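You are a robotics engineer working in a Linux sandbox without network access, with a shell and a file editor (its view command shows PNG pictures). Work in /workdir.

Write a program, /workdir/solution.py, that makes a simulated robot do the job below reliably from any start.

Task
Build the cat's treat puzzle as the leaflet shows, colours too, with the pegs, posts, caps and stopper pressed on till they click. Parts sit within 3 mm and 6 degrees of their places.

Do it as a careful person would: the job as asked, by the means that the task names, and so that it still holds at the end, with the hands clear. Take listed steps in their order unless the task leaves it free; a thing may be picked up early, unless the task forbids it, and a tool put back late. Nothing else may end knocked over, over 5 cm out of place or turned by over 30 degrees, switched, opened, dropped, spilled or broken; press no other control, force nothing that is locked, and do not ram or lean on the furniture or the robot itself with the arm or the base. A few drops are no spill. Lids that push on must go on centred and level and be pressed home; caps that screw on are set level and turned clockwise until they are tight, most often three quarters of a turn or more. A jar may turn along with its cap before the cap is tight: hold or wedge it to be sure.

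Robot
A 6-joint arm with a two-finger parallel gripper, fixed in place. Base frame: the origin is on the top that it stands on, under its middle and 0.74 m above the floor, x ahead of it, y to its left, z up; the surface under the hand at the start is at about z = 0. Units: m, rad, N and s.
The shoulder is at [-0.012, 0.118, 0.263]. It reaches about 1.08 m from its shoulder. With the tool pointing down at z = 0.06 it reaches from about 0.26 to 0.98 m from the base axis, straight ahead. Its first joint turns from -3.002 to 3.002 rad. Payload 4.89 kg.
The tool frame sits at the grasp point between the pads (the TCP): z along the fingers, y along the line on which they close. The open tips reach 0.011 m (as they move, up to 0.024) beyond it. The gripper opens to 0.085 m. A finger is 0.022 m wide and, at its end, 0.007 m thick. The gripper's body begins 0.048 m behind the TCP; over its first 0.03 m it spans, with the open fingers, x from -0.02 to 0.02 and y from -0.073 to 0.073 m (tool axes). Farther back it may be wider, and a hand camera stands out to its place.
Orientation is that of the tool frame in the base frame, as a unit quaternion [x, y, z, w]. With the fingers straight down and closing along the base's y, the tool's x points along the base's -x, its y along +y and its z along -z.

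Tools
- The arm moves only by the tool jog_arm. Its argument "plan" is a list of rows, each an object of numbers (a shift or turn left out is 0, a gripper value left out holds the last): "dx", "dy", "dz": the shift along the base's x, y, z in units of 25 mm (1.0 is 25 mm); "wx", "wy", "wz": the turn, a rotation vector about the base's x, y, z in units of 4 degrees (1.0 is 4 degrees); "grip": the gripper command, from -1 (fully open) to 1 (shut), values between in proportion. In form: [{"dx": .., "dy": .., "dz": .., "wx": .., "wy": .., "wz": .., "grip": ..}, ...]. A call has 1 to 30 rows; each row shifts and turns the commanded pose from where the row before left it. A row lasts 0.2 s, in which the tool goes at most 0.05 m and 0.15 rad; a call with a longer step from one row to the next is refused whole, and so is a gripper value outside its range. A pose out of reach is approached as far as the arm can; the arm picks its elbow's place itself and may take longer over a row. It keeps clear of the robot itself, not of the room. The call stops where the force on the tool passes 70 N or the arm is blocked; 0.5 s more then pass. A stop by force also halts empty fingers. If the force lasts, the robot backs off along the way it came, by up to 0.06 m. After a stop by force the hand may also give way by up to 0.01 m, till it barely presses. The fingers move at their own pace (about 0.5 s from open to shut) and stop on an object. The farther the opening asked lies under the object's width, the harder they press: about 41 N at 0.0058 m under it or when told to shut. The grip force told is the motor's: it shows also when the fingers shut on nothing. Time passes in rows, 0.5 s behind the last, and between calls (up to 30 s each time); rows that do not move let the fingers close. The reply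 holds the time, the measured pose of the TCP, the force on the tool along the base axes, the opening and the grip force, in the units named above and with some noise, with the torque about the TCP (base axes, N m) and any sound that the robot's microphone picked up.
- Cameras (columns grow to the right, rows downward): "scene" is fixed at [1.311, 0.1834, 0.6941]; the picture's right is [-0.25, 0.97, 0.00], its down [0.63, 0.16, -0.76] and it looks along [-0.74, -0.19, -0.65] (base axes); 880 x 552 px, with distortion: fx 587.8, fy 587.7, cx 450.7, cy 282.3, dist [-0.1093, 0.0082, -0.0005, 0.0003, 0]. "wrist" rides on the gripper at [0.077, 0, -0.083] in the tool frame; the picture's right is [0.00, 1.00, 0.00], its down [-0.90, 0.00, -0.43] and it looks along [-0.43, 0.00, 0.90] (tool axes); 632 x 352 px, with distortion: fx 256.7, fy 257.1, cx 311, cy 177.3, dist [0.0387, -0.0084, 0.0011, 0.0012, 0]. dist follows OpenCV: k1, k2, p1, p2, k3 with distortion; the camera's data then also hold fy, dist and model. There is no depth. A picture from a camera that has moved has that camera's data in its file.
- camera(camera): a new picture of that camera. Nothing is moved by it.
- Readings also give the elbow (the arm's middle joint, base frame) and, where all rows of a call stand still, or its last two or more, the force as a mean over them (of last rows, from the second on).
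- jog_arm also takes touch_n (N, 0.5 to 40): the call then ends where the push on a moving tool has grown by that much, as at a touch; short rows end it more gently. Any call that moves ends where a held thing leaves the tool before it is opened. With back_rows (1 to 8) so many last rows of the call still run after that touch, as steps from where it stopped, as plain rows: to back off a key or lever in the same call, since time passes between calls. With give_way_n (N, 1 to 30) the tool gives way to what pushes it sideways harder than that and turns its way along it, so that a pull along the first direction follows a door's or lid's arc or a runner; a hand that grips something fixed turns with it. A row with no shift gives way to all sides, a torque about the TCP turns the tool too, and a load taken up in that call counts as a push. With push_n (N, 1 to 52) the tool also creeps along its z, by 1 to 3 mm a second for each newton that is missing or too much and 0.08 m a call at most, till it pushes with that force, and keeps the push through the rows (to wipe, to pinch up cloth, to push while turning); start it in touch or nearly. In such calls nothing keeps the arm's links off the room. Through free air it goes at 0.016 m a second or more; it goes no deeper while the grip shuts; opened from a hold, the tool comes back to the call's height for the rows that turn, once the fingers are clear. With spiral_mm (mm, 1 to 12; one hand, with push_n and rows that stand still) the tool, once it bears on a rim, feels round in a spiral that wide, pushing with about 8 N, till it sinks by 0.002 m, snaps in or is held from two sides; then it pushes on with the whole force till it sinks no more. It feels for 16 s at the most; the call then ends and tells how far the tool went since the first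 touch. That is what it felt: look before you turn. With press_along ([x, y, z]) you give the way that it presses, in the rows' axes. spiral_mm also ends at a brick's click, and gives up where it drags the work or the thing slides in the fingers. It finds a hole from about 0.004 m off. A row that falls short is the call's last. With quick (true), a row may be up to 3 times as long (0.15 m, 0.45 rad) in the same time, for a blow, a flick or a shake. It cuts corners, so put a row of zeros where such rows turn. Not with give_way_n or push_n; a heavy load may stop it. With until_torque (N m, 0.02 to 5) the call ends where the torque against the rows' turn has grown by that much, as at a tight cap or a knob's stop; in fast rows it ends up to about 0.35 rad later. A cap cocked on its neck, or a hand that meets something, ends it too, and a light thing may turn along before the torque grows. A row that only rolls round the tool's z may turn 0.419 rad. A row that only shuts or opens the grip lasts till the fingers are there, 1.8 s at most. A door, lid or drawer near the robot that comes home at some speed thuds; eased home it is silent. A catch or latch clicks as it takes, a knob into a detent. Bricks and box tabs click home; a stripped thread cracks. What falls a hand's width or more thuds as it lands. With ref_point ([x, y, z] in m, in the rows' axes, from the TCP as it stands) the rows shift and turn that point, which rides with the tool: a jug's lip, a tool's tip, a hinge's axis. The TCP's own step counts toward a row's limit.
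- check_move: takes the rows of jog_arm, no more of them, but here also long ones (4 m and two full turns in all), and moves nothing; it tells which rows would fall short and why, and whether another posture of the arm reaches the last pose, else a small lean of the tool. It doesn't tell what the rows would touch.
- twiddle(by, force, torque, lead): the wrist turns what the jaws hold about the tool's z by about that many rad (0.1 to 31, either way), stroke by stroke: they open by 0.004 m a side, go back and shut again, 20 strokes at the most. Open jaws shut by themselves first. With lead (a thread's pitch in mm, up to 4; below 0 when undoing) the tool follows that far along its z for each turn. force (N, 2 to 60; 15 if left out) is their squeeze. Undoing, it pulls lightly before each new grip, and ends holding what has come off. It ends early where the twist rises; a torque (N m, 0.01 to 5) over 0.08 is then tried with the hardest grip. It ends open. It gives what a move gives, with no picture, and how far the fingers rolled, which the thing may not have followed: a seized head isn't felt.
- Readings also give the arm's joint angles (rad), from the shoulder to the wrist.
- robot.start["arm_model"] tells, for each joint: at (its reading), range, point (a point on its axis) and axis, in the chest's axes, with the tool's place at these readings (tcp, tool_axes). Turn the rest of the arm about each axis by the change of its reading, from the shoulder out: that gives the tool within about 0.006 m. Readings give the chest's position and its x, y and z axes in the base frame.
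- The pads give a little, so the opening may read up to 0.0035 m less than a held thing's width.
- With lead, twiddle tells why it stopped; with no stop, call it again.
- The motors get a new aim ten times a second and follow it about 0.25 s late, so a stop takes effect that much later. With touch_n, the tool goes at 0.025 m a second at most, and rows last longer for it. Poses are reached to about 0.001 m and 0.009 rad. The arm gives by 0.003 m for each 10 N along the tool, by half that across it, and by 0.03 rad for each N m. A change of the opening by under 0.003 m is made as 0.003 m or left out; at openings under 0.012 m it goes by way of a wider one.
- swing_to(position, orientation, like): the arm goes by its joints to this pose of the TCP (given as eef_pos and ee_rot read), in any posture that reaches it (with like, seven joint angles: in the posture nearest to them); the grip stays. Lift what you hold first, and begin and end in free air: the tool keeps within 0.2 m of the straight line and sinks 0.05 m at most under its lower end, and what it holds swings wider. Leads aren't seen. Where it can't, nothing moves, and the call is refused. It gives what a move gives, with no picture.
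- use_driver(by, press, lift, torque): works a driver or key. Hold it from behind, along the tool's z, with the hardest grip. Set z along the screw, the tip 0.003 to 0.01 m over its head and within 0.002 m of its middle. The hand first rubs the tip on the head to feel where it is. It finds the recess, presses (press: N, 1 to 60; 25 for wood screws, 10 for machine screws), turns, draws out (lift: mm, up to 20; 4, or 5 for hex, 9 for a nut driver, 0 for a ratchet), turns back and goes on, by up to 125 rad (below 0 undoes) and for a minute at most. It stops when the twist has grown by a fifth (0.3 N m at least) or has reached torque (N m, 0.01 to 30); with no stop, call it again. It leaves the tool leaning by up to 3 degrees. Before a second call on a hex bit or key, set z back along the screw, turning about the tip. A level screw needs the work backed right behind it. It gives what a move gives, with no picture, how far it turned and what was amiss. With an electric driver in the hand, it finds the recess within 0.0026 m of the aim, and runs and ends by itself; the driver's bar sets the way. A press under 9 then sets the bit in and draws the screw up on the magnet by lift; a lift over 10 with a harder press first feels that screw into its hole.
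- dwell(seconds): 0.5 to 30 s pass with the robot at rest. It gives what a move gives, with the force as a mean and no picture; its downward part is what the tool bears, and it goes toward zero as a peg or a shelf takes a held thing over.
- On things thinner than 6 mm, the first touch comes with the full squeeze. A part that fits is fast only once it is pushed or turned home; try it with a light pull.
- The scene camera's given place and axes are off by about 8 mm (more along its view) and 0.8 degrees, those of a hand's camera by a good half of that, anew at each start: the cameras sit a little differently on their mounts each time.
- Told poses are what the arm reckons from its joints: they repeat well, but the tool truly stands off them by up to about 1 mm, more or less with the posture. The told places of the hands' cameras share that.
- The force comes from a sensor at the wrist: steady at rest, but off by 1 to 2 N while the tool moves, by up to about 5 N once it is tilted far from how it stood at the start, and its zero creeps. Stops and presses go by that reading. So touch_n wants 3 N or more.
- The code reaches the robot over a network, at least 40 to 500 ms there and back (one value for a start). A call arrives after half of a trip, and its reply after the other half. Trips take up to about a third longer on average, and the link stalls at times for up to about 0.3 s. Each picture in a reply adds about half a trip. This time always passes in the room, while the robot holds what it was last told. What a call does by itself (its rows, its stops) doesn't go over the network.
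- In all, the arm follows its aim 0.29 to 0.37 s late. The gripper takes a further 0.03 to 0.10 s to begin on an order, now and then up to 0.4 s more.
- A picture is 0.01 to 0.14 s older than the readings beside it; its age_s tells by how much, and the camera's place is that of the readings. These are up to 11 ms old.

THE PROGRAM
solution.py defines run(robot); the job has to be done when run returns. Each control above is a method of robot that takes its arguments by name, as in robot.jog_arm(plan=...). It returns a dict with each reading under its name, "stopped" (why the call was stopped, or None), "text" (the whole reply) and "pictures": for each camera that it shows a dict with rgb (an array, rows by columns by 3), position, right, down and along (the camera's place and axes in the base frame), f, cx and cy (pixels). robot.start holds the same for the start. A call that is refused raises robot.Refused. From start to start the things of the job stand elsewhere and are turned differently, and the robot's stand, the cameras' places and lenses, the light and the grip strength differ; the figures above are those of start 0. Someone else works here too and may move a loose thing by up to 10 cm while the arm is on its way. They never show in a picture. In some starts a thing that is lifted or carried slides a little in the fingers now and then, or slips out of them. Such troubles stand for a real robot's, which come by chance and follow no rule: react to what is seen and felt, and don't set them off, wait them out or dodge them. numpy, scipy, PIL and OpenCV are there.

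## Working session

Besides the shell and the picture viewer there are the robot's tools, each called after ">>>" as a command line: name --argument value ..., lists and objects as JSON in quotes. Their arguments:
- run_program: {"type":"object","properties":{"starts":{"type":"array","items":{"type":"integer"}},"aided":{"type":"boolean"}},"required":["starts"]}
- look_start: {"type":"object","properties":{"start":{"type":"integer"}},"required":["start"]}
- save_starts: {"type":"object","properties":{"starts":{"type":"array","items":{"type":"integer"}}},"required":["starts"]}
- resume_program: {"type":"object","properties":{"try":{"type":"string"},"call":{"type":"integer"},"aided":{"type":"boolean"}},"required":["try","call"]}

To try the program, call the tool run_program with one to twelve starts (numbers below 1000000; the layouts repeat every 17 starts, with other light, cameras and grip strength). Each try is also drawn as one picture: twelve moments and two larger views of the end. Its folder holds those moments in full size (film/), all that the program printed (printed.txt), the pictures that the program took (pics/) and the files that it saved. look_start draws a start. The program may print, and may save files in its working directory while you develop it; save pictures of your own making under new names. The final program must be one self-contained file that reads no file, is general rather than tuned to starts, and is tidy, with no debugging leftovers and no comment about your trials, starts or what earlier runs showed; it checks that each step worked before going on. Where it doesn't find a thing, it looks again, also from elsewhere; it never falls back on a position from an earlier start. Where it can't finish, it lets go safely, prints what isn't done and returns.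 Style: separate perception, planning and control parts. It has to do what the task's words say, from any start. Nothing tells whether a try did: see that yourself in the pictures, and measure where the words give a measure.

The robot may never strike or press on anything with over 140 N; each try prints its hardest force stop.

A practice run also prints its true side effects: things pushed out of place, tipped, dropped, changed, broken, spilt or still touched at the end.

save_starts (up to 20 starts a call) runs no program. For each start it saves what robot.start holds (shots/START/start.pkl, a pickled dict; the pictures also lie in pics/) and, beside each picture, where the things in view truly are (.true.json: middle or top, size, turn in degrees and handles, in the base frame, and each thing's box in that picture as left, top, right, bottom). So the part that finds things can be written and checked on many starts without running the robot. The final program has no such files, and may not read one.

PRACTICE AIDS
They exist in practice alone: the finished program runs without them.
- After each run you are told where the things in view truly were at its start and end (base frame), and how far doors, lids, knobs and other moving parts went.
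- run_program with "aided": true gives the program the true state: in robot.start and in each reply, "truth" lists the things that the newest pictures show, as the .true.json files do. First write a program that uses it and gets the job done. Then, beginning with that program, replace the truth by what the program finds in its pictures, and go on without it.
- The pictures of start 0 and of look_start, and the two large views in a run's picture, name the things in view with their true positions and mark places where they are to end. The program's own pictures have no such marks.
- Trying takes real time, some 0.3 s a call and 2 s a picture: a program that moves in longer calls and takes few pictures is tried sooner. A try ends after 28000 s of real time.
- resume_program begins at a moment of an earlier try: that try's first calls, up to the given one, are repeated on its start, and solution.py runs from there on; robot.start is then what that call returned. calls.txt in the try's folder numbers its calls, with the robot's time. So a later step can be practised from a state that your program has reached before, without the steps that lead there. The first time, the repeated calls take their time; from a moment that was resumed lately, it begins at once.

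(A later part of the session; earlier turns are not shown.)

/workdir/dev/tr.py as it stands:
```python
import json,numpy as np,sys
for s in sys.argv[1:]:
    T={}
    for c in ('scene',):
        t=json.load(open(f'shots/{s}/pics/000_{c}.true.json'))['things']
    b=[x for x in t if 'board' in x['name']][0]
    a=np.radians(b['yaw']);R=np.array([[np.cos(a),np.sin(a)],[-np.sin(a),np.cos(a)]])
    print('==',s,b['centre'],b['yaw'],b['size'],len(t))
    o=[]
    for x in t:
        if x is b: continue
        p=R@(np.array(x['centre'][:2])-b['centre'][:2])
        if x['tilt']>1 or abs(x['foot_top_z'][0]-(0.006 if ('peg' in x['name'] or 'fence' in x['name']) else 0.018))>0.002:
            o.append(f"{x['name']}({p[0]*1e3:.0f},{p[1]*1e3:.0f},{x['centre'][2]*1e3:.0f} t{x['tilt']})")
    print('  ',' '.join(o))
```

>>> look_start --start 16

```text
clock: 0.0
eef_pos: [0.3689, -0.2497, 0.2597]
ee_rot: [0.0, 1.0, 0.0, 0.0]
ft_force: [0.0, 0.0, 0.0]
ft_torque: [0.0, 0.0, 0.0]
width: 0.0852
finger_force: 0.2
joint angles: [-1.025, -0.176, 0.0, 2.222, 2.046, 1.571, -1.025]
elbow: [0.0269, 0.0671, 0.681]
chest position: [-0.0002, -0.0001, 0.2631]
chest axes: [[1.0, 0.0, 0.0], [0.0, 1.0, 0.0], [0.0, 0.0, 1.0]]
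pictures: runs/002_start16/pics/000_scene.png, runs/002_start16/pics/000_wrist.png
```

>>> save_starts --starts '[17,18,19,26,27,30,32,33,34,51]'

```text
shots/17: start.pkl, pics/000_scene.true.json, pics/000_wrist.true.json
shots/18: start.pkl, pics/000_scene.true.json, pics/000_wrist.true.json
shots/19: start.pkl, pics/000_scene.true.json, pics/000_wrist.true.json
shots/26: start.pkl, pics/000_scene.true.json, pics/000_wrist.true.json
shots/27: start.pkl, pics/000_scene.true.json, pics/000_wrist.true.json
shots/30: start.pkl, pics/000_scene.true.json, pics/000_wrist.true.json
shots/32: start.pkl, pics/000_scene.true.json, pics/000_wrist.true.json
shots/33: start.pkl, pics/000_scene.true.json, pics/000_wrist.true.json
shots/34: start.pkl, pics/000_scene.true.json, pics/000_wrist.true.json
shots/51: start.pkl, pics/000_scene.true.json, pics/000_wrist.true.json
```

View /workdir/runs/002_start16/pics/000_scene.png

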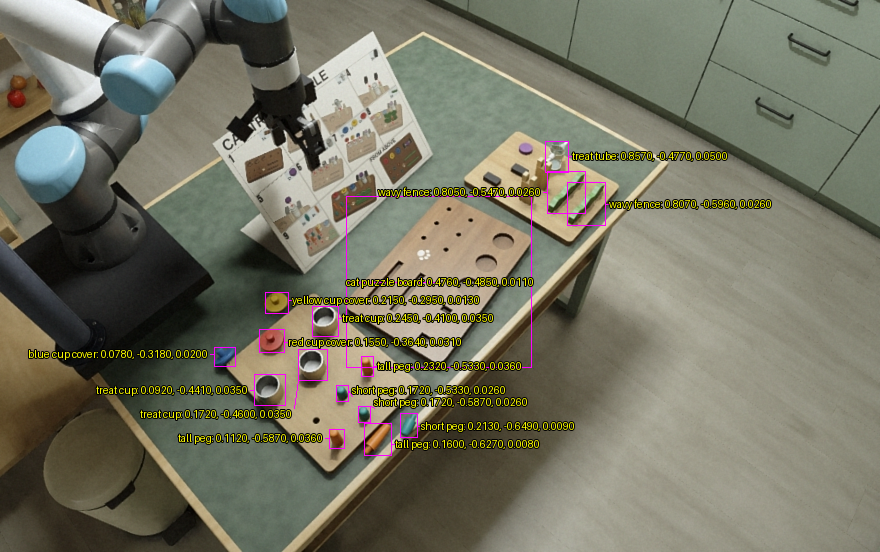

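```bash
cd /workdir; python3 dev/tr.py 0 17 34 51 1 18 2 19 9 26 10 27 13 30 15 32 16 33; python3 -c "
import pickle,cv2,numpy as np
ims=[]
for s in (17,34,51,26):
    d=pickle.load(open(f'shots/{s}/start.pkl','rb'))
    im=d['pictures']['scene']['rgb'][:,:,::-1].copy()
    cv2.putText(im,str(s),(10,40),0,1.3,(0,0,255),3)
    ims.append(im)
    p=d['pictures']['scene'];w=d['pictures']['wrist']
    print(s,im.shape,p['position'],p['along'],p['f'],d['eef_pos'],w['f'],w['cx'],w['cy'],w['dist'],w['position'],w['along'])
cv2.imwrite(f'dev/m0.png',np.vstack([np.hstack(ims[:2]),np.hstack(ims[2:4])]))
"
```

```text
== 0 [0.608, -0.071, 0.011] 45.0 [0.34, 0.22, 0.022] 16
   red cup cover(-306,183,13 t0) yellow cup cover(-172,148,13 t0) blue cup cover(-378,182,13 t0) tall peg(-250,-159,8 t93)
== 17 [0.608, -0.071, 0.011] 45.0 [0.34, 0.22, 0.022] 16
   red cup cover(-306,183,13 t0) yellow cup cover(-172,148,13 t0) blue cup cover(-378,182,13 t0) tall peg(-250,-159,8 t93)
== 34 [0.608, -0.071, 0.011] 45.0 [0.34, 0.22, 0.022] 16
   red cup cover(-306,183,13 t0) yellow cup cover(-172,148,13 t0) blue cup cover(-378,182,13 t0) tall peg(-250,-159,8 t93)
== 51 [0.608, -0.071, 0.011] 45.0 [0.34, 0.22, 0.022] 16
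   red cup cover(-307,184,13 t0) yellow cup cover(-172,148,13 t0) blue cup cover(-378,182,13 t0) tall peg(-250,-159,8 t93)
== 1 [0.375, -0.434, 0.011] 2.0 [0.34, 0.22, 0.022] 16
   tall peg(-364,-141,8 t93)
== 18 [0.375, -0.434, 0.011] 2.0 [0.34, 0.22, 0.022] 16
   tall peg(-364,-141,8 t93)
== 2 [0.492, -0.438, 0.011] 2.0 [0.34, 0.22, 0.022] 16
   blue cup cover(-383,130,21 t51) tall peg(-204,-152,8 t93) short peg(-336,-177,9 t90)
== 19 [0.492, -0.438, 0.011] 2.0 [0.34, 0.22, 0.022] 16
   blue cup cover(-383,130,21 t51) tall peg(-204,-152,8 t93) short peg(-336,-177,9 t90)
== 9 [0.482, -0.387, 0.011] 0.0 [0.34, 0.22, 0.022] 16
   red cup cover(-318,158,13 t0) tall peg(-242,-192,8 t93) short peg(-349,-191,9 t90)
== 26 [0.482, -0.387, 0.011] 0.0 [0.34, 0.22, 0.022] 16
   red cup cover(-318,158,13 t0) tall peg(-242,-192,8 t93) short peg(-349,-191,9 t90)
== 10 [0.671, -0.013, 0.011] 44.0 [0.34, 0.22, 0.022] 16
   treat cup(-302,-169,21 t90) blue cup cover(-399,186,13 t0) tall peg(-378,-156,8 t93) short peg(-197,-160,9 t90)
== 27 [0.671, -0.013, 0.011] 44.0 [0.34, 0.22, 0.022] 16
   treat cup(-302,-169,21 t90) blue cup cover(-399,186,13 t0) tall peg(-378,-156,8 t93) short peg(-197,-160,9 t90)
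== 13 [0.479, -0.499, 0.011] -3.0 [0.34, 0.22, 0.022] 16
   treat cup(-358,166,25 t32) yellow cup cover(-274,186,13 t0)
== 30 [0.479, -0.499, 0.011] -3.0 [0.34, 0.22, 0.022] 16
   treat cup(-358,166,25 t32) yellow cup cover(-274,186,13 t0)
== 15 [0.608, -0.071, 0.011] 45.0 [0.34, 0.22, 0.022] 16
   short peg(-236,-158,9 t90) tall peg(-191,-75,8 t93)
== 32 [0.608, -0.071, 0.011] 45.0 [0.34, 0.22, 0.022] 16
   short peg(-236,-158,9 t90) tall peg(-191,-75,8 t93)
== 16 [0.476, -0.485, 0.011] -172.0 [0.34, 0.22, 0.022] 16
   yellow cup cover(232,-224,13 t0) blue cup cover(371,-221,20 t42) tall peg(333,97,8 t93) short peg(283,126,9 t90)
== 33 [0.476, -0.485, 0.011] -172.0 [0.34, 0.22, 0.022] 16
   yellow cup cover(232,-224,13 t0) blue cup cover(371,-221,20 t42) tall peg(333,97,8 t93) short peg(283,126,9 t90)
17 (552, 880, 3) [ 1.341  -0.0635  0.7783] [-0.7178 -0.0406 -0.6951] 633.7 [0.6156, 0.0468, 0.2652] 256.7 311.0 177.3 [ 0.0387 -0.0084  0.0011  0.0012  0.    ] [0.5387 0.0472 0.3477] [ 4.303e-01 -6.000e-04 -9.027e-01]
34 (552, 880, 3) [1.3339 0.309  0.6315] [-0.7236 -0.3938 -0.5669] 610.6 [0.5874, 0.0131, 0.2614] 256.7 311.0 177.3 [ 0.0387 -0.0084  0.0011  0.0012  0.    ] [0.5103 0.0133 0.344 ] [ 4.297e-01  1.000e-04 -9.030e-01]
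51 (552, 880, 3) [ 0.5897 -1.0129  1.0303] [-0.0224  0.7018 -0.712 ] 695.7 [0.5345, 0.2342, 0.272] 256.7 311.0 177.3 [ 0.0387 -0.0084  0.0011  0.0012  0.    ] [0.4576 0.2344 0.3539] [ 0.4296  0.0022 -0.903 ]
26 (552, 880, 3) [ 1.0023 -0.7193  0.8557] [-0.5255  0.2865 -0.8011] 545.7 [0.5328, 0.059, 0.2815] 256.7 311.0 177.3 [ 0.0387 -0.0084  0.0011  0.0012  0.    ] [0.4564 0.0586 0.3637] [ 0.4306  0.0011 -0.9026]
```

View /workdir/dev/m0.png

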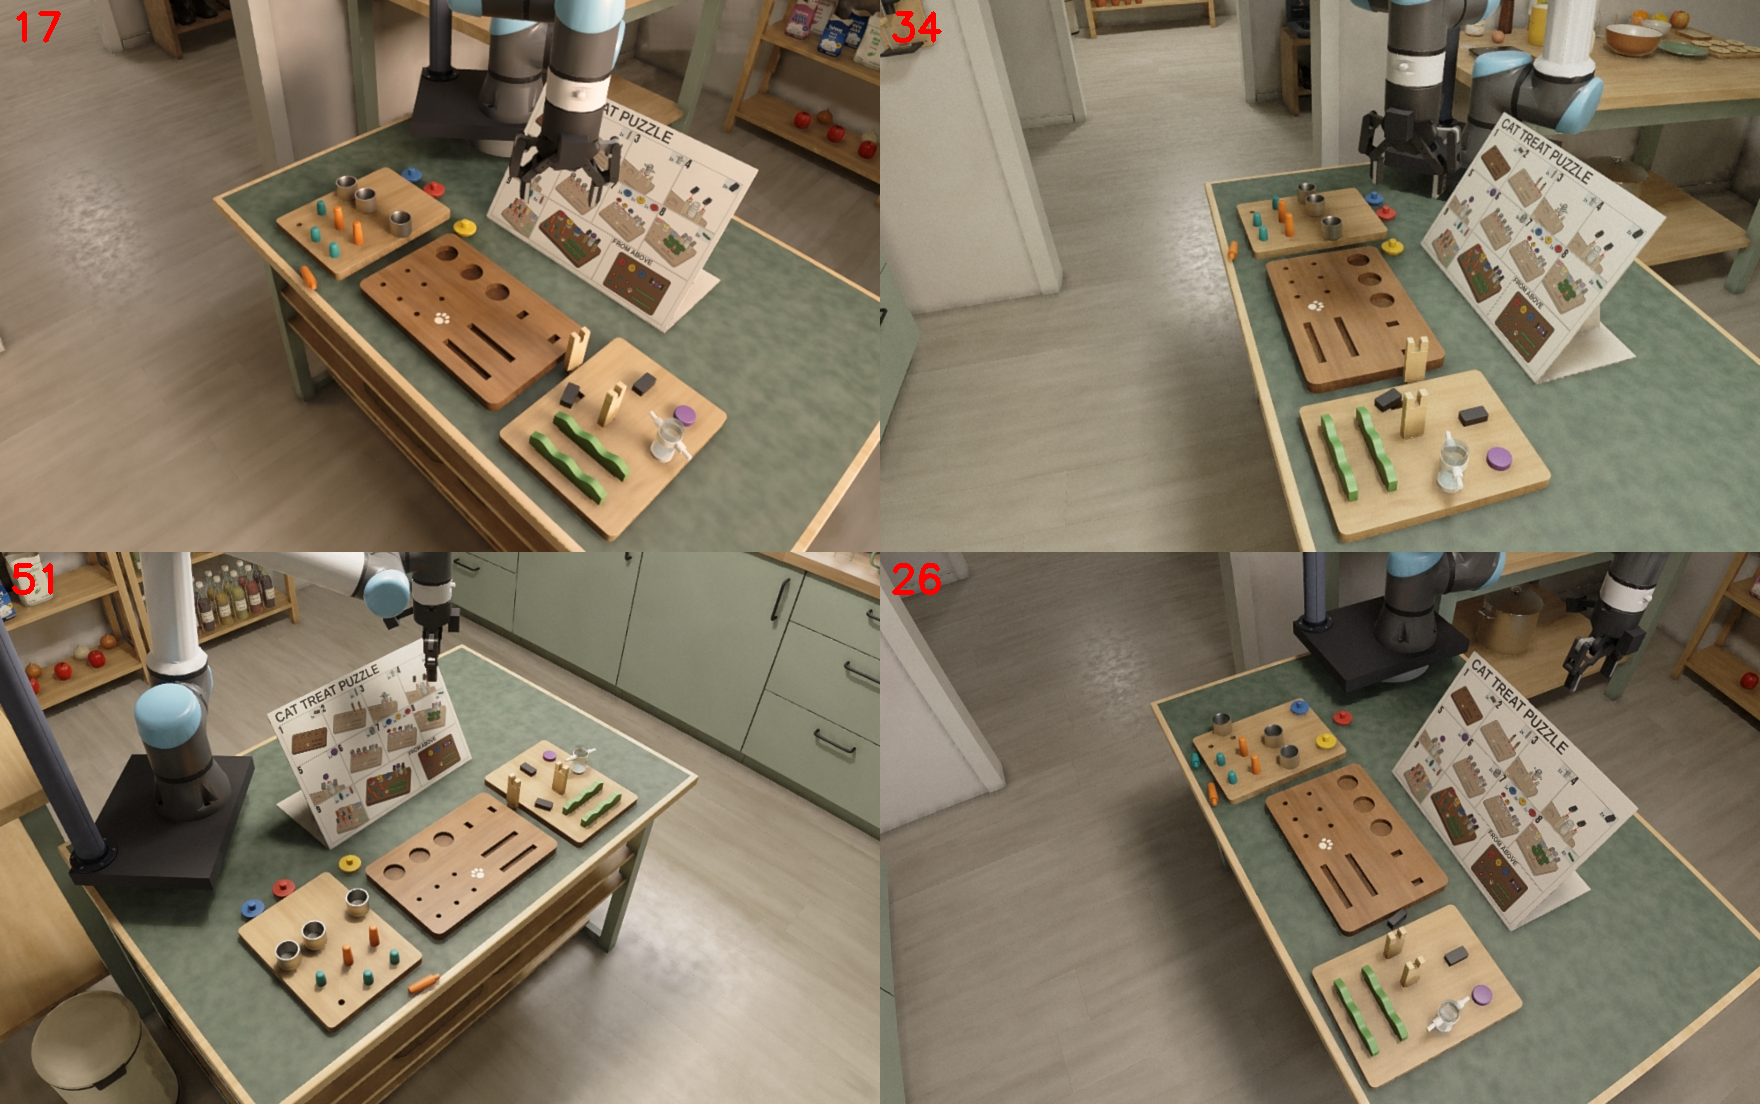

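```bash
cd /workdir; cat > solution.py <<'E'
import numpy as np, pickle, time, os, sys
from scipy.spatial.transform import Rotation as Rot
def down(yaw, tilt=0):
    return Rot.from_euler('z',yaw,degrees=True)*Rot.from_euler('y',tilt,degrees=True)*Rot.from_quat([0,1,0,0])
def run(robot):
    st={'r':robot.start}; log=[]
    print(sys.version, os.cpu_count(), list(robot.start.keys()))
    def move(p,R,**k):
        r=st['r']; d=np.array(p)-r['eef_pos']; w=(R*Rot.from_quat(r['ee_rot']).inv()).as_rotvec()
        n=int(max(1,np.ceil(np.linalg.norm(d)/0.048),np.ceil(np.linalg.norm(w)/0.145)))
        row=dict(zip(['dx','dy','dz','wx','wy','wz'],map(float,list(d/n/0.025)+list(np.degrees(w)/n/4))))
        t=time.time()
        r=robot.jog_arm(plan=[row]*n,**k); st['r']=r
        print('move',n,'t',round(time.time()-t,2),r['clock'],np.round(np.array(r['eef_pos'])-p,4),np.round((R*Rot.from_quat(r['ee_rot']).inv()).as_rotvec(),4),r['stopped'],list(r['pictures']),r['ft_force'],r['joint angles'])
        return r
    def pic():
        t=time.time(); r=robot.camera(camera='wrist'); log.append(r); print('pic',round(time.time()-t,2), r.get('clock'))
        return r
    p=np.array(robot.start['eef_pos']); p[2]=0.38
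    print(move(p,down(0))['text'])
    B=np.array([0.608,-0.071,0]); Rb=Rot.from_euler('z',45,degrees=True)
    def at(x,y,z): return B+Rb.apply([x,y,z])
    def look(x,y,z,yaw,tilt,dist):
        R=down(45+yaw,tilt); cam=at(x,y,z)-dist*R.apply([-0.43,0,0.903])
        move(cam-R.apply([0.077,0,-0.083]),R); return pic()
    move(at(0,-0.05,0.38),down(0))
    r=look(0,0,0.02,-90,25,0.38); print(r['text']); print(list(r.keys()))
    look(0,0,0.02,-90,25,0.2)
    look(-0.3,0,0.02,-90,25,0.30)
    look(-0.3,-0.08,0.02,-90,0,0.2)
    look(-0.3,0.08,0.02,-90,0,0.2)
    look(0.3,0,0.02,-90,25,0.27)
    look(0.25,0.03,0.02,-90,0,0.22)
    look(0.35,0.03,0.02,-45,0,0.22)
    look(0.25,0.03,0.03,0,-20,0.22)
    look(0.,0.0,0.02,0,0,0.25)
    look(0.,0.0,0.02,90,0,0.25)
    look(0.,0.25,0.12,90,-25,0.33)
    pickle.dump(log,open('log.pkl','wb'))
E
```

```text
(no output)
```

>>> run_program --starts '[0]' --aided true

```text
start 0: the program ran to its end; ended at 37 s after 26 calls; force stops 0; side effects: none; picture: runs/004_start0/film.png
truly, at the start (base frame, m): cat puzzle board middle [0.608, -0.071, 0.011], turned 45.0 degrees; treat cup middle [0.307, -0.33, 0.035], turned 46.0 degrees; red cup cover middle [0.262, -0.158, 0.013], turned 115.0 degrees; treat cup middle [0.346, -0.285, 0.035], turned 145.0 degrees; yellow cup cover middle [0.382, -0.088, 0.013], turned -140.0 degrees; treat cup middle [0.414, -0.208, 0.035], turned -72.0 degrees; blue cup cover middle [0.212, -0.21, 0.013], turned -176.0 degrees; wavy fence middle [0.902, 0.072, 0.026], turned 45.0 degrees; wavy fence middle [0.866, 0.107, 0.026], turned 45.0 degrees; treat tube middle [0.866, 0.209, 0.05], turned 31.0 degrees; tall peg middle [0.544, -0.36, 0.008], turned -70.0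 degrees; short peg middle [0.369, -0.371, 0.026], turned 46.0 degrees; tall peg middle [0.41, -0.327, 0.036], turned 46.0 degrees; short peg middle [0.449, -0.365, 0.026], turned 46.0 degrees; tall peg middle [0.452, -0.284, 0.036], turned 46.0 degrees; short peg middle [0.491, -0.321, 0.026], turned 46.0 degrees
truly, at the end (base frame, m): cat puzzle board middle [0.608, -0.071, 0.011], turned 45.0 degrees; treat cup middle [0.307, -0.33, 0.035], turned 46.0 degrees; red cup cover middle [0.262, -0.158, 0.013], turned 115.0 degrees; treat cup middle [0.346, -0.285, 0.035], turned 145.0 degrees; yellow cup cover middle [0.382, -0.088, 0.013], turned -140.0 degrees; treat cup middle [0.414, -0.208, 0.035], turned -72.0 degrees; blue cup cover middle [0.212, -0.21, 0.013], turned -176.0 degrees; wavy fence middle [0.902, 0.072, 0.026], turned 45.0 degrees; wavy fence middle [0.866, 0.107, 0.026], turned 45.0 degrees; treat tube middle [0.866, 0.209, 0.05], turned 31.0 degrees; tall peg middle [0.544, -0.36, 0.008], turned -70.0 degrees; short peg middle [0.369, -0.371, 0.026], turned 46.0 degrees; tall peg middle [0.41, -0.327, 0.036], turned 46.0 degrees; short peg middle [0.449, -0.365, 0.026], turned 46.0 degrees; tall peg middle [0.452, -0.284, 0.036], turned 46.0 degrees; short peg middle [0.491, -0.321, 0.026], turned 46.0 degrees
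]
clock: 1.3
eef_pos: [0.4781, 0.4129, 0.3806]
ee_rot: [0.0, 1.0, 0.0, 0.001]
ft_force: [0.1, -0.1, -0.2]
ft_torque: [0.02, 0.03, -0.03]
width: 0.0851
finger_force: 0.1
joint angles: [0.548, 0.199, 0.0, 1.518, 1.717, 1.571, 0.548]
elbow: [0.1279, 0.05, 0.6801]
joints allow a turn about the tool's z of: [2.443, -3.491]
chest position: [0.0, -0.0001, 0.263]
chest axes: [[1.0, 0.0, 0.0], [0.0, 1.0, 0.0], [0.0, 0.0, 1.0]]
move 12 t 2.91 5.4 [0.0003 0.0005 0.0001] [0. 0. 0.] None [] [-0.3, -0.1, 0.0] [-0.407, 0.213, 0.0, 1.501, 1.714, 1.571, -0.408]
move 7 t 2.07 7.6 [0.0005 0.0001 0.0007] [-0.0029 -0.0014  0.0017] None [] [0.2, 0.7, 0.3] [-0.456, 0.436, 0.0, 1.381, 1.398, 1.433, 0.302]
pic 0.68 None
taken
['stopped', 'text', 'taken', 'truth', 'pictures']
move 4 t 1.93 10.3 [ 0.0001 -0.0006 -0.0005] [-0.0013 -0.0016 -0.0012] None [] [0.0, 0.7, -0.2] [-0.457, 0.623, 0.0, 1.595, 1.801, 1.435, 0.298]
pic 0.65 None
move 7 t 2.96 13.7 [0.     0.0004 0.0005] [-0.0013 -0.0016 -0.0012] None [] [0.2, 0.7, -0.4] [-0.955, 0.304, 0.0, 1.787, 1.658, 1.644, -0.155]
pic 0.67 None
move 4 t 2.19 16.5 [-0.0007 -0.0001 -0.001 ] [ 0.0052  0.0022 -0.0014] None [] [0.2, 0.1, 0.3] [-0.979, 0.346, 0.0, 2.115, 2.466, 1.571, -0.195]
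pic 0.83 None
move 4 t 1.39 18.4 [ 0.0001 -0.      0.0005] [ 0.0068  0.0059 -0.0014] None [] [0.3, -0.5, 0.1] [-1.072, 0.019, 0.0, 2.545, 2.574, 1.569, -0.288]
pic 0.53 None
move 13 t 1.96 22.3 [-0.0007 -0.0004 -0.0007] [-0.0058 -0.0118  0.0078] None [] [0.0, 0.4, 0.0] [-0.106, 1.03, 0.0, 0.66, 1.332, 1.295, 0.637]
pic 0.8 None
move 4 t 1.01 24.4 [-0.0005 -0.0003  0.0007] [ 0.0012  0.0082 -0.0014] None [] [0.0, 0.1, 0.1] [0.007, 0.67, 0.0, 1.491, 2.169, 1.573, 0.791]
pic 0.56 None
move 6 t 1.14 26.8 [ 0.0012  0.0001 -0.0005] [ 0.006 -0.006 -0.008] None [] [-0.1, -0.5, 0.3] [0.086, 0.848, 0.0, 1.162, 2.004, 1.576, 0.077]
pic 0.58 None
move 6 t 1.1 29.2 [-0.0006  0.0001  0.0006] [-0.004   0.0034  0.0081] None [] [-0.4, 0.3, 0.1] [-0.176, 0.552, 0.0, 1.834, 2.595, 1.285, -0.925]
pic 0.89 None
move 5 t 0.99 31.3 [-0.0004  0.0004 -0.0003] [-0.0037 -0.0015 -0.0031] None [] [-0.3, 0.2, 0.2] [-0.429, 0.304, 0.0, 2.004, 2.306, 1.567, -1.216]
pic 0.63 None
move 11 t 1.56 34.7 [ 0.0006  0.0002 -0.0004] [ 0.0045  0.0003 -0.0014] None [] [-0.4, 0.1, 0.0] [-0.393, 0.389, 0.0, 1.88, 2.271, 1.576, -2.751]
pic 0.84 None
move 4 t 0.86 36.6 [ 0.     -0.0002 -0.0001] [0.0021 0.0054 0.0012] None [] [-0.4, 1.1, -0.3] [-0.377, 0.18, 0.0, 1.744, 1.525, 1.401, -2.766]
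pic 0.66 None
```

```bash
cd /workdir; ls runs/004_start0 runs/004_start0/pics; head -c 600 runs/004_start0/printed.txt; head -5 runs/004_start0/calls.txt | cut -c1-200; cat > dev/mont.py <<'E'
import sys,cv2,numpy as np
out,cols,sc=sys.argv[1],int(sys.argv[2]),float(sys.argv[3])
ims=[]
for f in sys.argv[4:]:
    im=cv2.resize(cv2.imread(f),None,fx=sc,fy=sc,interpolation=cv2.INTER_CUBIC if sc>1 else cv2.INTER_AREA)
    cv2.putText(im,f.split('/')[-1][:-4],(5,15),0,0.5,(0,0,255),1); ims.append(im)
h=max(i.shape[0] for i in ims);w=max(i.shape[1] for i in ims)
ims=[np.pad(i,((0,h-i.shape[0]),(0,w-i.shape[1]),(0,0))) for i in ims]
while len(ims)%cols: ims.append(np.zeros_like(ims[0]))
cv2.imwrite(out,np.vstack([np.hstack(ims[i:i+cols]) for i in range(0,len(ims),cols)]))
E
python3 -c "
import pickle
L=pickle.load(open('runs/004_start0/log.pkl','rb'))
for r in L: print([t['name'] for t in (r['truth'] if isinstance(r['truth'],list) else r['truth']['things'])])
print(L[7]['truth'])
"
```

```text
runs/004_start0:
calls.txt
film
film.png
log.pkl
pics
printed.txt
solution.py

runs/004_start0/pics:
000_scene.json
000_scene.png
000_wrist.json
000_wrist.png
005_wrist.json
005_wrist.png
007_wrist.json
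007_wrist.png
010_wrist.json
010_wrist.png
013_wrist.json
013_wrist.png
015_wrist.json
015_wrist.png
018_wrist.json
018_wrist.png
020_wrist.json
020_wrist.png
022_wrist.json
022_wrist.png
025_wrist.json
025_wrist.png
027_wrist.json
027_wrist.png
030_wrist.json
030_wrist.png
032_wrist.json
032_wrist.png
3.13.15 (main, Aug  5 2026, 12:25:43) [GCC 15.3.0] 2 ['stopped', 'text', 'clock', 'eef_pos', 'ee_rot', 'ft_force', 'ft_torque', 'width', 'finger_force', 'joint angles', 'elbow', 'chest position', 'chest axes', 'truth', 'pictures', 'arm_model']
move 3 t 1.09 1.3 [-0.0002  0.      0.0006] [0.    0.002 0.   ] None [] [0.1, -0.1, -0.2] [0.548, 0.199, 0.0, 1.518, 1.717, 1.571, 0.548]
clock: 1.3
eef_pos: [0.4781, 0.4129, 0.3806]
ee_rot: [0.0, 1.0, 0.0, 0.001]
ft_force: [0.1, -0.1, -0.2]
ft_torque: [0.02, 0.03, -0.03]
width: 0.0851
finger_force: 0.1
joint angles: [0.548, 0.199, 0.0, 1.518, 1.717, 1.51 1.3 s jog_arm
2 5.4 s jog_arm
3 7.6 s jog_arm
4 7.8 s camera
5 10.3 s jog_arm
['cat puzzle board', 'treat cup', 'red cup cover', 'treat cup', 'yellow cup cover', 'treat cup', 'blue cup cover', 'wavy fence', 'wavy fence', 'treat tube', 'tall peg', 'short peg', 'tall peg', 'short peg', 'tall peg', 'short peg']
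['cat puzzle board', 'treat cup', 'red cup cover', 'treat cup', 'yellow cup cover', 'treat cup', 'blue cup cover', 'wavy fence', 'wavy fence', 'treat tube', 'tall peg', 'short peg', 'tall peg', 'short peg', 'tall peg', 'short peg']
['cat puzzle board', 'treat cup', 'red cup cover', 'treat cup', 'yellow cup cover', 'treat cup', 'blue cup cover', 'wavy fence', 'wavy fence', 'treat tube', 'tall peg', 'short peg', 'tall peg', 'short peg', 'tall peg', 'short peg']
['cat puzzle board', 'treat cup', 'red cup cover', 'treat cup', 'yellow cup cover', 'treat cup', 'blue cup cover', 'wavy fence', 'wavy fence', 'treat tube', 'tall peg', 'short peg', 'tall peg', 'short peg', 'tall peg', 'short peg']
['cat puzzle board', 'treat cup', 'red cup cover', 'treat cup', 'yellow cup cover', 'treat cup', 'blue cup cover', 'wavy fence', 'wavy fence', 'treat tube', 'tall peg', 'short peg', 'tall peg', 'short peg', 'tall peg', 'short peg']
['cat puzzle board', 'treat cup', 'red cup cover', 'treat cup', 'yellow cup cover', 'treat cup', 'blue cup cover', 'wavy fence', 'wavy fence', 'treat tube', 'tall peg', 'short peg', 'tall peg', 'short peg', 'tall peg', 'short peg']
['cat puzzle board', 'treat cup', 'red cup cover', 'treat cup', 'yellow cup cover', 'treat cup', 'blue cup cover', 'wavy fence', 'wavy fence', 'treat tube', 'tall peg', 'short peg', 'tall peg', 'short peg', 'tall peg', 'short peg']
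['cat puzzle board', 'treat cup', 'red cup cover', 'treat cup', 'yellow cup cover', 'treat cup', 'blue cup cover', 'wavy fence', 'wavy fence', 'treat tube', 'tall peg', 'short peg', 'tall peg', 'short peg', 'tall peg', 'short peg']
['cat puzzle board', 'treat cup', 'red cup cover', 'treat cup', 'yellow cup cover', 'treat cup', 'blue cup cover', 'wavy fence', 'wavy fence', 'treat tube', 'tall peg', 'short peg', 'tall peg', 'short peg', 'tall peg', 'short peg']
['cat puzzle board', 'treat cup', 'red cup cover', 'treat cup', 'yellow cup cover', 'treat cup', 'blue cup cover', 'wavy fence', 'wavy fence', 'treat tube', 'tall peg', 'short peg', 'tall peg', 'short peg', 'tall peg', 'short peg']
['cat puzzle board', 'treat cup', 'red cup cover', 'treat cup', 'yellow cup cover', 'treat cup', 'blue cup cover', 'wavy fence', 'wavy fence', 'treat tube', 'tall peg', 'short peg', 'tall peg', 'short peg', 'tall peg', 'short peg']
['cat puzzle board', 'treat cup', 'red cup cover', 'treat cup', 'yellow cup cover', 'treat cup', 'blue cup cover', 'wavy fence', 'wavy fence', 'treat tube', 'tall peg', 'short peg', 'tall peg', 'short peg', 'tall peg', 'short peg']
[{'name': 'cat puzzle board', 'centre': [0.608, -0.071, 0.011], 'size': [0.34, 0.22, 0.022], 'yaw': 45.0, 'tilt': 0, 'foot_top_z': [0.0, 0.022]}, {'name': 'treat cup', 'centre': [0.307, -0.33, 0.035], 'size': [0.042, 0.042, 0.034], 'yaw': 46.0, 'tilt': 0, 'foot_top_z': [0.018, 0.052]}, {'name': 'red cup cover', 'centre': [0.262, -0.158, 0.013], 'size': [0.044, 0.044, 0.026], 'yaw': 115.0, 'tilt': 0, 'foot_top_z': [0.0, 0.026]}, {'name': 'treat cup', 'centre': [0.346, -0.285, 0.035], 'size': [0.042, 0.042, 0.034], 'yaw': 145.0, 'tilt': 0, 'foot_top_z': [0.018, 0.052]}, {'name': 'yellow cup cover', 'centre': [0.382, -0.088, 0.013], 'size':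 [0.044, 0.044, 0.026], 'yaw': -140.0, 'tilt': 0, 'foot_top_z': [0.0, 0.026]}, {'name': 'treat cup', 'centre': [0.414, -0.208, 0.035], 'size': [0.042, 0.042, 0.034], 'yaw': -72.0, 'tilt': 0, 'foot_top_z': [0.018, 0.052]}, {'name': 'blue cup cover', 'centre': [0.212, -0.21, 0.013], 'size': [0.044, 0.044, 0.026], 'yaw': -176.0, 'tilt': 0, 'foot_top_z': [0.0, 0.026]}, {'name': 'wavy fence', 'centre': [0.902, 0.072, 0.026], 'size': [0.128, 0.012, 0.04], 'yaw': 45.0, 'tilt': 0, 'foot_top_z': [0.006, 0.046]}, {'name': 'wavy fence', 'centre': [0.866, 0.107, 0.026], 'size': [0.128, 0.012, 0.04], 'yaw': 45.0, 'tilt': 0, 'foot_top_z': [0.006, 0.046]}, {'name': 'treat tube', 'centre': [0.866, 0.209, 0.05], 'size': [0.082, 0.032, 0.064], 'yaw': 31.0, 'tilt': 0, 'foot_top_z': [0.018, 0.082]}, {'name': 'tall peg', 'centre': [0.544, -0.36, 0.008], 'size': [0.018, 0.018, 0.06], 'yaw': -70.0, 'tilt': 93, 'foot_top_z': [-0.004, 0.021]}, {'name': 'short peg', 'centre': [0.369, -0.371, 0.026], 'size': [0.018, 0.018, 0.04], 'yaw': 46.0, 'tilt': 0, 'foot_top_z': [0.006, 0.046]}, {'name': 'tall peg', 'centre': [0.41, -0.327, 0.036], 'size': [0.018, 0.018, 0.06], 'yaw': 46.0, 'tilt': 0, 'foot_top_z': [0.006, 0.066]}, {'name': 'short peg', 'centre': [0.449, -0.365, 0.026], 'size': [0.018, 0.018, 0.04], 'yaw': 46.0, 'tilt': 0, 'foot_top_z': [0.006, 0.046]}, {'name': 'tall peg', 'centre': [0.452, -0.284, 0.036], 'size': [0.018, 0.018, 0.06], 'yaw': 46.0, 'tilt': 0, 'foot_top_z': [0.006, 0.066]}, {'name': 'short peg', 'centre': [0.491, -0.321, 0.026], 'size': [0.018, 0.018, 0.04], 'yaw': 46.0, 'tilt': 0, 'foot_top_z': [0.006, 0.046]}]
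```

```bash
cd /workdir; P=runs/004_start0/pics; python3 dev/mont.py dev/z.png 2 1.5 $P/005*.png $P/007*.png $P/010*.png $P/013*.png $P/022*.png $P/032*.png
```

```text
(no output)
```

View /workdir/dev/z.png

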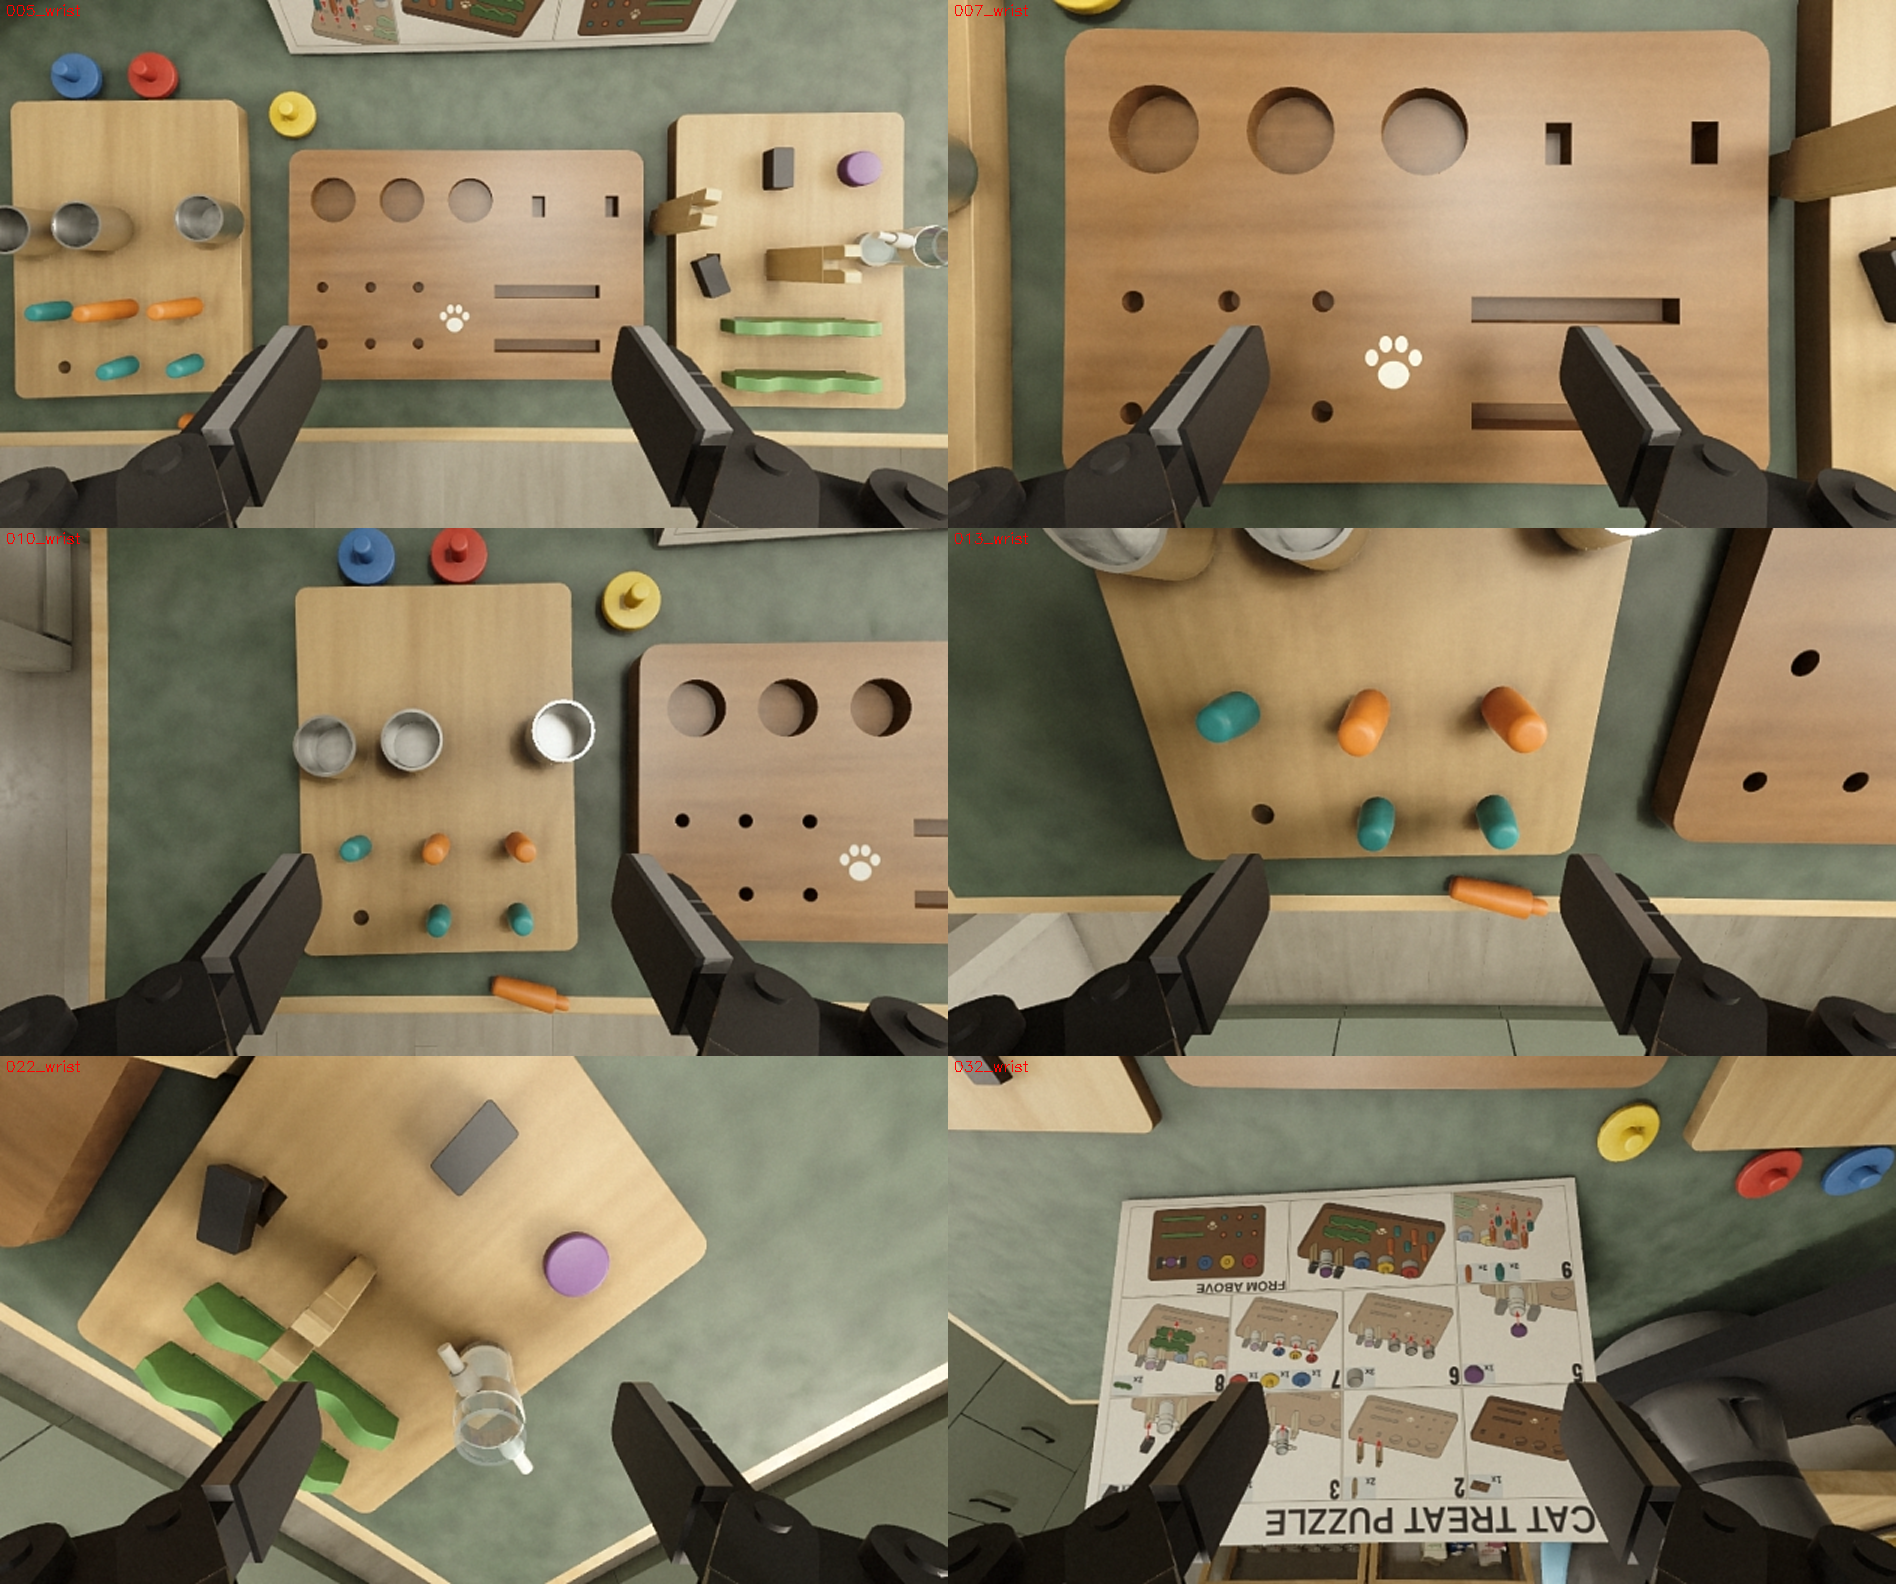

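```bash
cd /workdir; mkdir -p src
cat > src/00_geometry.py <<'E'
"""Builds the cat's treat puzzle as its leaflet shows.

The file has five parts: geometry, models of the things, perception, planning and control.
Lengths are in metres unless they are multiplied by MM; poses are 4x4 matrices in the base frame.
"""
import itertools
from dataclasses import dataclass, field

import cv2
import numpy as np
from scipy import ndimage
from scipy.spatial.transform import Rotation

# ======================================================================================
# Geometry
# ======================================================================================

MM = 1e-3
DEG = np.pi / 180
X, Y, Z = np.eye(3)


def unit(v):
    v = np.asarray(v, float)
    return v / np.maximum(np.linalg.norm(v, axis=-1, keepdims=True), 1e-12)


def rot(vector):
    """Rotation matrix of a rotation vector."""
    return cv2.Rodrigues(np.asarray(vector, float))[0]


def rotvec(matrix):
    return Rotation.from_matrix(matrix).as_rotvec()


def pose(position=(0, 0, 0), rotation=None):
    T = np.eye(4)
    T[:3, 3] = position
    if rotation is not None:
        T[:3, :3] = rotation
    return T


def flat_pose(x, y, z, yaw):
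    return pose((x, y, z), rot(Z * yaw))


def inverse(T):
    return pose(-T[:3, :3].T @ T[:3, 3], T[:3, :3].T)


def apply(T, points):
    return np.asarray(points) @ T[:3, :3].T + T[:3, 3]


def to_local(T, points):
    return (np.asarray(points) - T[:3, 3]) @ T[:3, :3]


def shifted(T, shift):
    return pose(T[:3, 3] + shift, T[:3, :3])


def yaw_of(T):
    return np.arctan2(T[1, 0], T[0, 0])


def wrap(angle):
    return (angle + np.pi) % (2 * np.pi) - np.pi


def angle_between(a, b):
    return np.arccos(np.clip(unit(a) @ unit(b), -1, 1))


def swing(a, b):
    """The smallest rotation that takes direction a to direction b."""
    axis = np.cross(a, b)
    if np.linalg.norm(axis) < 1e-9:
        axis = np.cross(a, X if abs(unit(a)[0]) < 0.9 else Y)
    return rot(unit(axis) * angle_between(a, b))


def gap(A, B):
    """Distance and angle between two poses."""
    cosine = (np.trace(A[:3, :3].T @ B[:3, :3]) - 1) / 2
    return np.linalg.norm(A[:3, 3] - B[:3, 3]), np.arccos(np.clip(cosine, -1, 1))

E
cat > dev/calib0.py <<'E'
exec(open('src/00_geometry.py').read())
import pickle,sys
from scipy.optimize import least_squares
class V:
    def __init__(s,p):
        s.K=np.array([[p['f'],0,p['cx']],[0,p['fy'],p['cy']],[0,0,1]]);h,w=p['rgb'].shape[:2]
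        mx,my=cv2.initUndistortRectifyMap(s.K,np.array(p['dist']),None,s.K,(w,h),cv2.CV_32FC1)
        s.rgb=cv2.remap(p['rgb'],mx,my,cv2.INTER_CUBIC,borderMode=cv2.BORDER_REPLICATE)
        s.T=pose(p['position'],Rotation.from_matrix(np.c_[p['right'],p['down'],p['along']]).as_matrix())
        s.f=cv2.GaussianBlur(s.rgb.astype(np.float32),(0,0),0.6)
        s.mask=np.ones((h,w),np.uint8); s.mask[:4]=0;s.mask[-4:]=0;s.mask[:,:14]=0;s.mask[:,-14:]=0
        if w<700:
          cv2.fillPoly(s.mask,[np.array([[0,300],[90,270],[180,205],[222,210],[222,260],[175,352],[0,352]]),np.array([[632,300],[540,270],[440,205],[400,210],[400,260],[450,352],[632,352]])],0)
    def proj(s,P,M,intr=(0,0,0,0)):
        q=to_local(s.T@M,P); xy=q[:,:2]/q[:,2:]
        xy=xy*(1+intr[0]+intr[3]*(xy**2).sum(1,keepdims=True))
        return xy*[s.K[0,0],s.K[1,1]]+s.K[:2,2]+intr[1:3]
def circ(x,y,r,n):
    a=np.arange(n)*2*np.pi/n; return np.c_[x+r*np.cos(a),y+r*np.sin(a),0*a],np.c_[-np.sin(a),np.cos(a),0*a]
def seg(a,b,n):
    t=np.linspace(0.15,0.85,n)[:,None];a=np.r_[a,0];b=np.r_[b,0];return a+t*(b-a),np.tile(unit(b-a),(n,1))
def rect(x,y,w,h,n,m):
    c=[(x-w/2,y-h/2),(x+w/2,y-h/2),(x+w/2,y+h/2),(x-w/2,y+h/2)];return [seg(c[i],c[(i+1)%4],(n,m)[i%2]) for i in range(4)]
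g0=np.array([-128,-62,4,62,21.7, 69,140,56,12.6,20.6, -138,-92,-46,-21,-75,5.3, 78,-25,-77,101,12.6],float)
def board(g):
    E=rect(0,0,340,220,30,20)+[circ(x,g[3],g[4],24) for x in g[:3]]
    for x in g[5:7]:E+=rect(x,g[7],g[8],g[9],4,5)
    E+=[circ(x,y,g[15],12) for x in g[10:13] for y in g[13:15]]
    for y in g[17:19]:E+=rect(g[16],y,g[19],g[20],12,4)
    return np.vstack([e[0] for e in E])*MM,np.vstack([e[1] for e in E])
def search(v,uv,n,rng):
    s=np.arange(-rng-1,rng+1.01,0.25); pts=(uv[:,None]+s[None,:,None]*n[:,None]).astype(np.float32)
    pr=cv2.remap(v.f,pts[...,0],pts[...,1],cv2.INTER_CUBIC)
    m=np.linalg.norm(pr[:,4:]-pr[:,:-4],axis=2); s=s[2:-2]
    pk=(m[:,1:-1]>=m[:,:-2])&(m[:,1:-1]>=m[:,2:]); sc=m[:,1:-1]*pk*np.exp(-s[1:-1]**2/(2*rng**2)); k=sc.argmax(1)+1; i=np.arange(len(k))
    a,b,c=m[i,k-1],m[i,k],m[i,k+1]
    return s[k]+0.25*np.clip(0.5*(a-c)/np.minimum(a-2*b+c,-1e-6),-1,1),sc.max(1)
def calib(vs,B0,geo=False,intr=False,g0=g0):
    x=np.zeros(16+len(g0))
    def un(x): return pose(x[:3]*MM,rot(x[3:6]*DEG)),B0@pose(x[6:9]*MM,rot(x[9:12]*DEG)),x[12:16]*[.01,1,1,.01],g0+x[16:]
    for rng in (10,8,5,3,2,1.5,1.5):
        M,B,I,g=un(x);P,T=board(g);obs=[]
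        for v in vs:
            uv=v.proj(apply(B,P),M,I);t=unit(v.proj(apply(B,P+T*1e-4),M,I)-uv);n=np.c_[t[:,1],-t[:,0]]
            ok=cv2.remap(v.mask,uv[None,:,0].astype('f'),uv[None,:,1].astype('f'),0)[0]>0
            s,m=search(v,uv,n,rng);ok&=m>8;obs.append((ok,(uv+s[:,None]*n)[ok],n[ok]))
        fine=rng<4
        w=np.r_[[.1]*3,[1]*3,.01,.01,.1,1,1,.01,[.1 if intr and fine else 1e3]*4,[.1 if geo and fine else 1e3]*len(g0)]
        def res(x,sp=False):
            M,B,I,g=un(x);W=apply(B,board(g)[0])
            r=[((v.proj(W[ok],M,I)-q)*n).sum(1) for v,(ok,q,n) in zip(vs,obs)]
            return r if sp else np.concatenate(r+[x*w])
        x=least_squares(res,x,loss='soft_l1',f_scale=rng/8,max_nfev=15).x
    print('med',[round(float(np.median(abs(r))),2) for r in res(x,True)]);print('mount',x[:6].round(2),'board',x[6:12].round(2),'intr',x[12:16].round(2))
    if geo: print((g0+x[16:]).round(2))
    return un(x)
if __name__=='__main__':
    np.set_printoptions(suppress=True,linewidth=150)
    L=pickle.load(open('runs/004_start0/log.pkl','rb'));vs=[V(L[i]['pictures']['wrist']) for i in (0,1,2,3,9,10)]
    B0=flat_pose(.608,-.071,.022,45*DEG)
    calib(vs,B0,True);calib(vs,B0,True,True)
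E
time python3 dev/calib0.py
```

```text
med [0.13, 0.13, 0.16, 0.06, 0.12, 0.13]
mount [-0.81  5.99  6.94  0.59  0.26  0.03] board [-0.67  0.05 -0.94 -0.11  0.02  0.  ] intr [-0. -0.  0.  0.]
[-127.92  -61.87    4.16   61.88   21.47   70.1   140.22   55.86   12.59   20.48 -137.88  -91.83  -45.88  -22.04  -76.      5.2    77.95  -26.17
  -78.03  100.73   12.94]
med [0.13, 0.11, 0.1, 0.1, 0.13, 0.12]
mount [-1.05  6.02  7.4   0.58  0.17  0.04] board [-0.74 -0.   -0.84 -0.07  0.01 -0.01] intr [-0.25 -0.73  0.13 -0.04]
[-127.87  -61.81    4.19   61.92   21.47   70.13  140.18   55.92   12.49   20.48 -137.9   -91.79  -45.8   -22.03  -75.98    5.19   78.09  -26.1
  -77.99  100.84   12.95]
real	0m4.361s
user	0m7.281s
sys	0m0.232s
```

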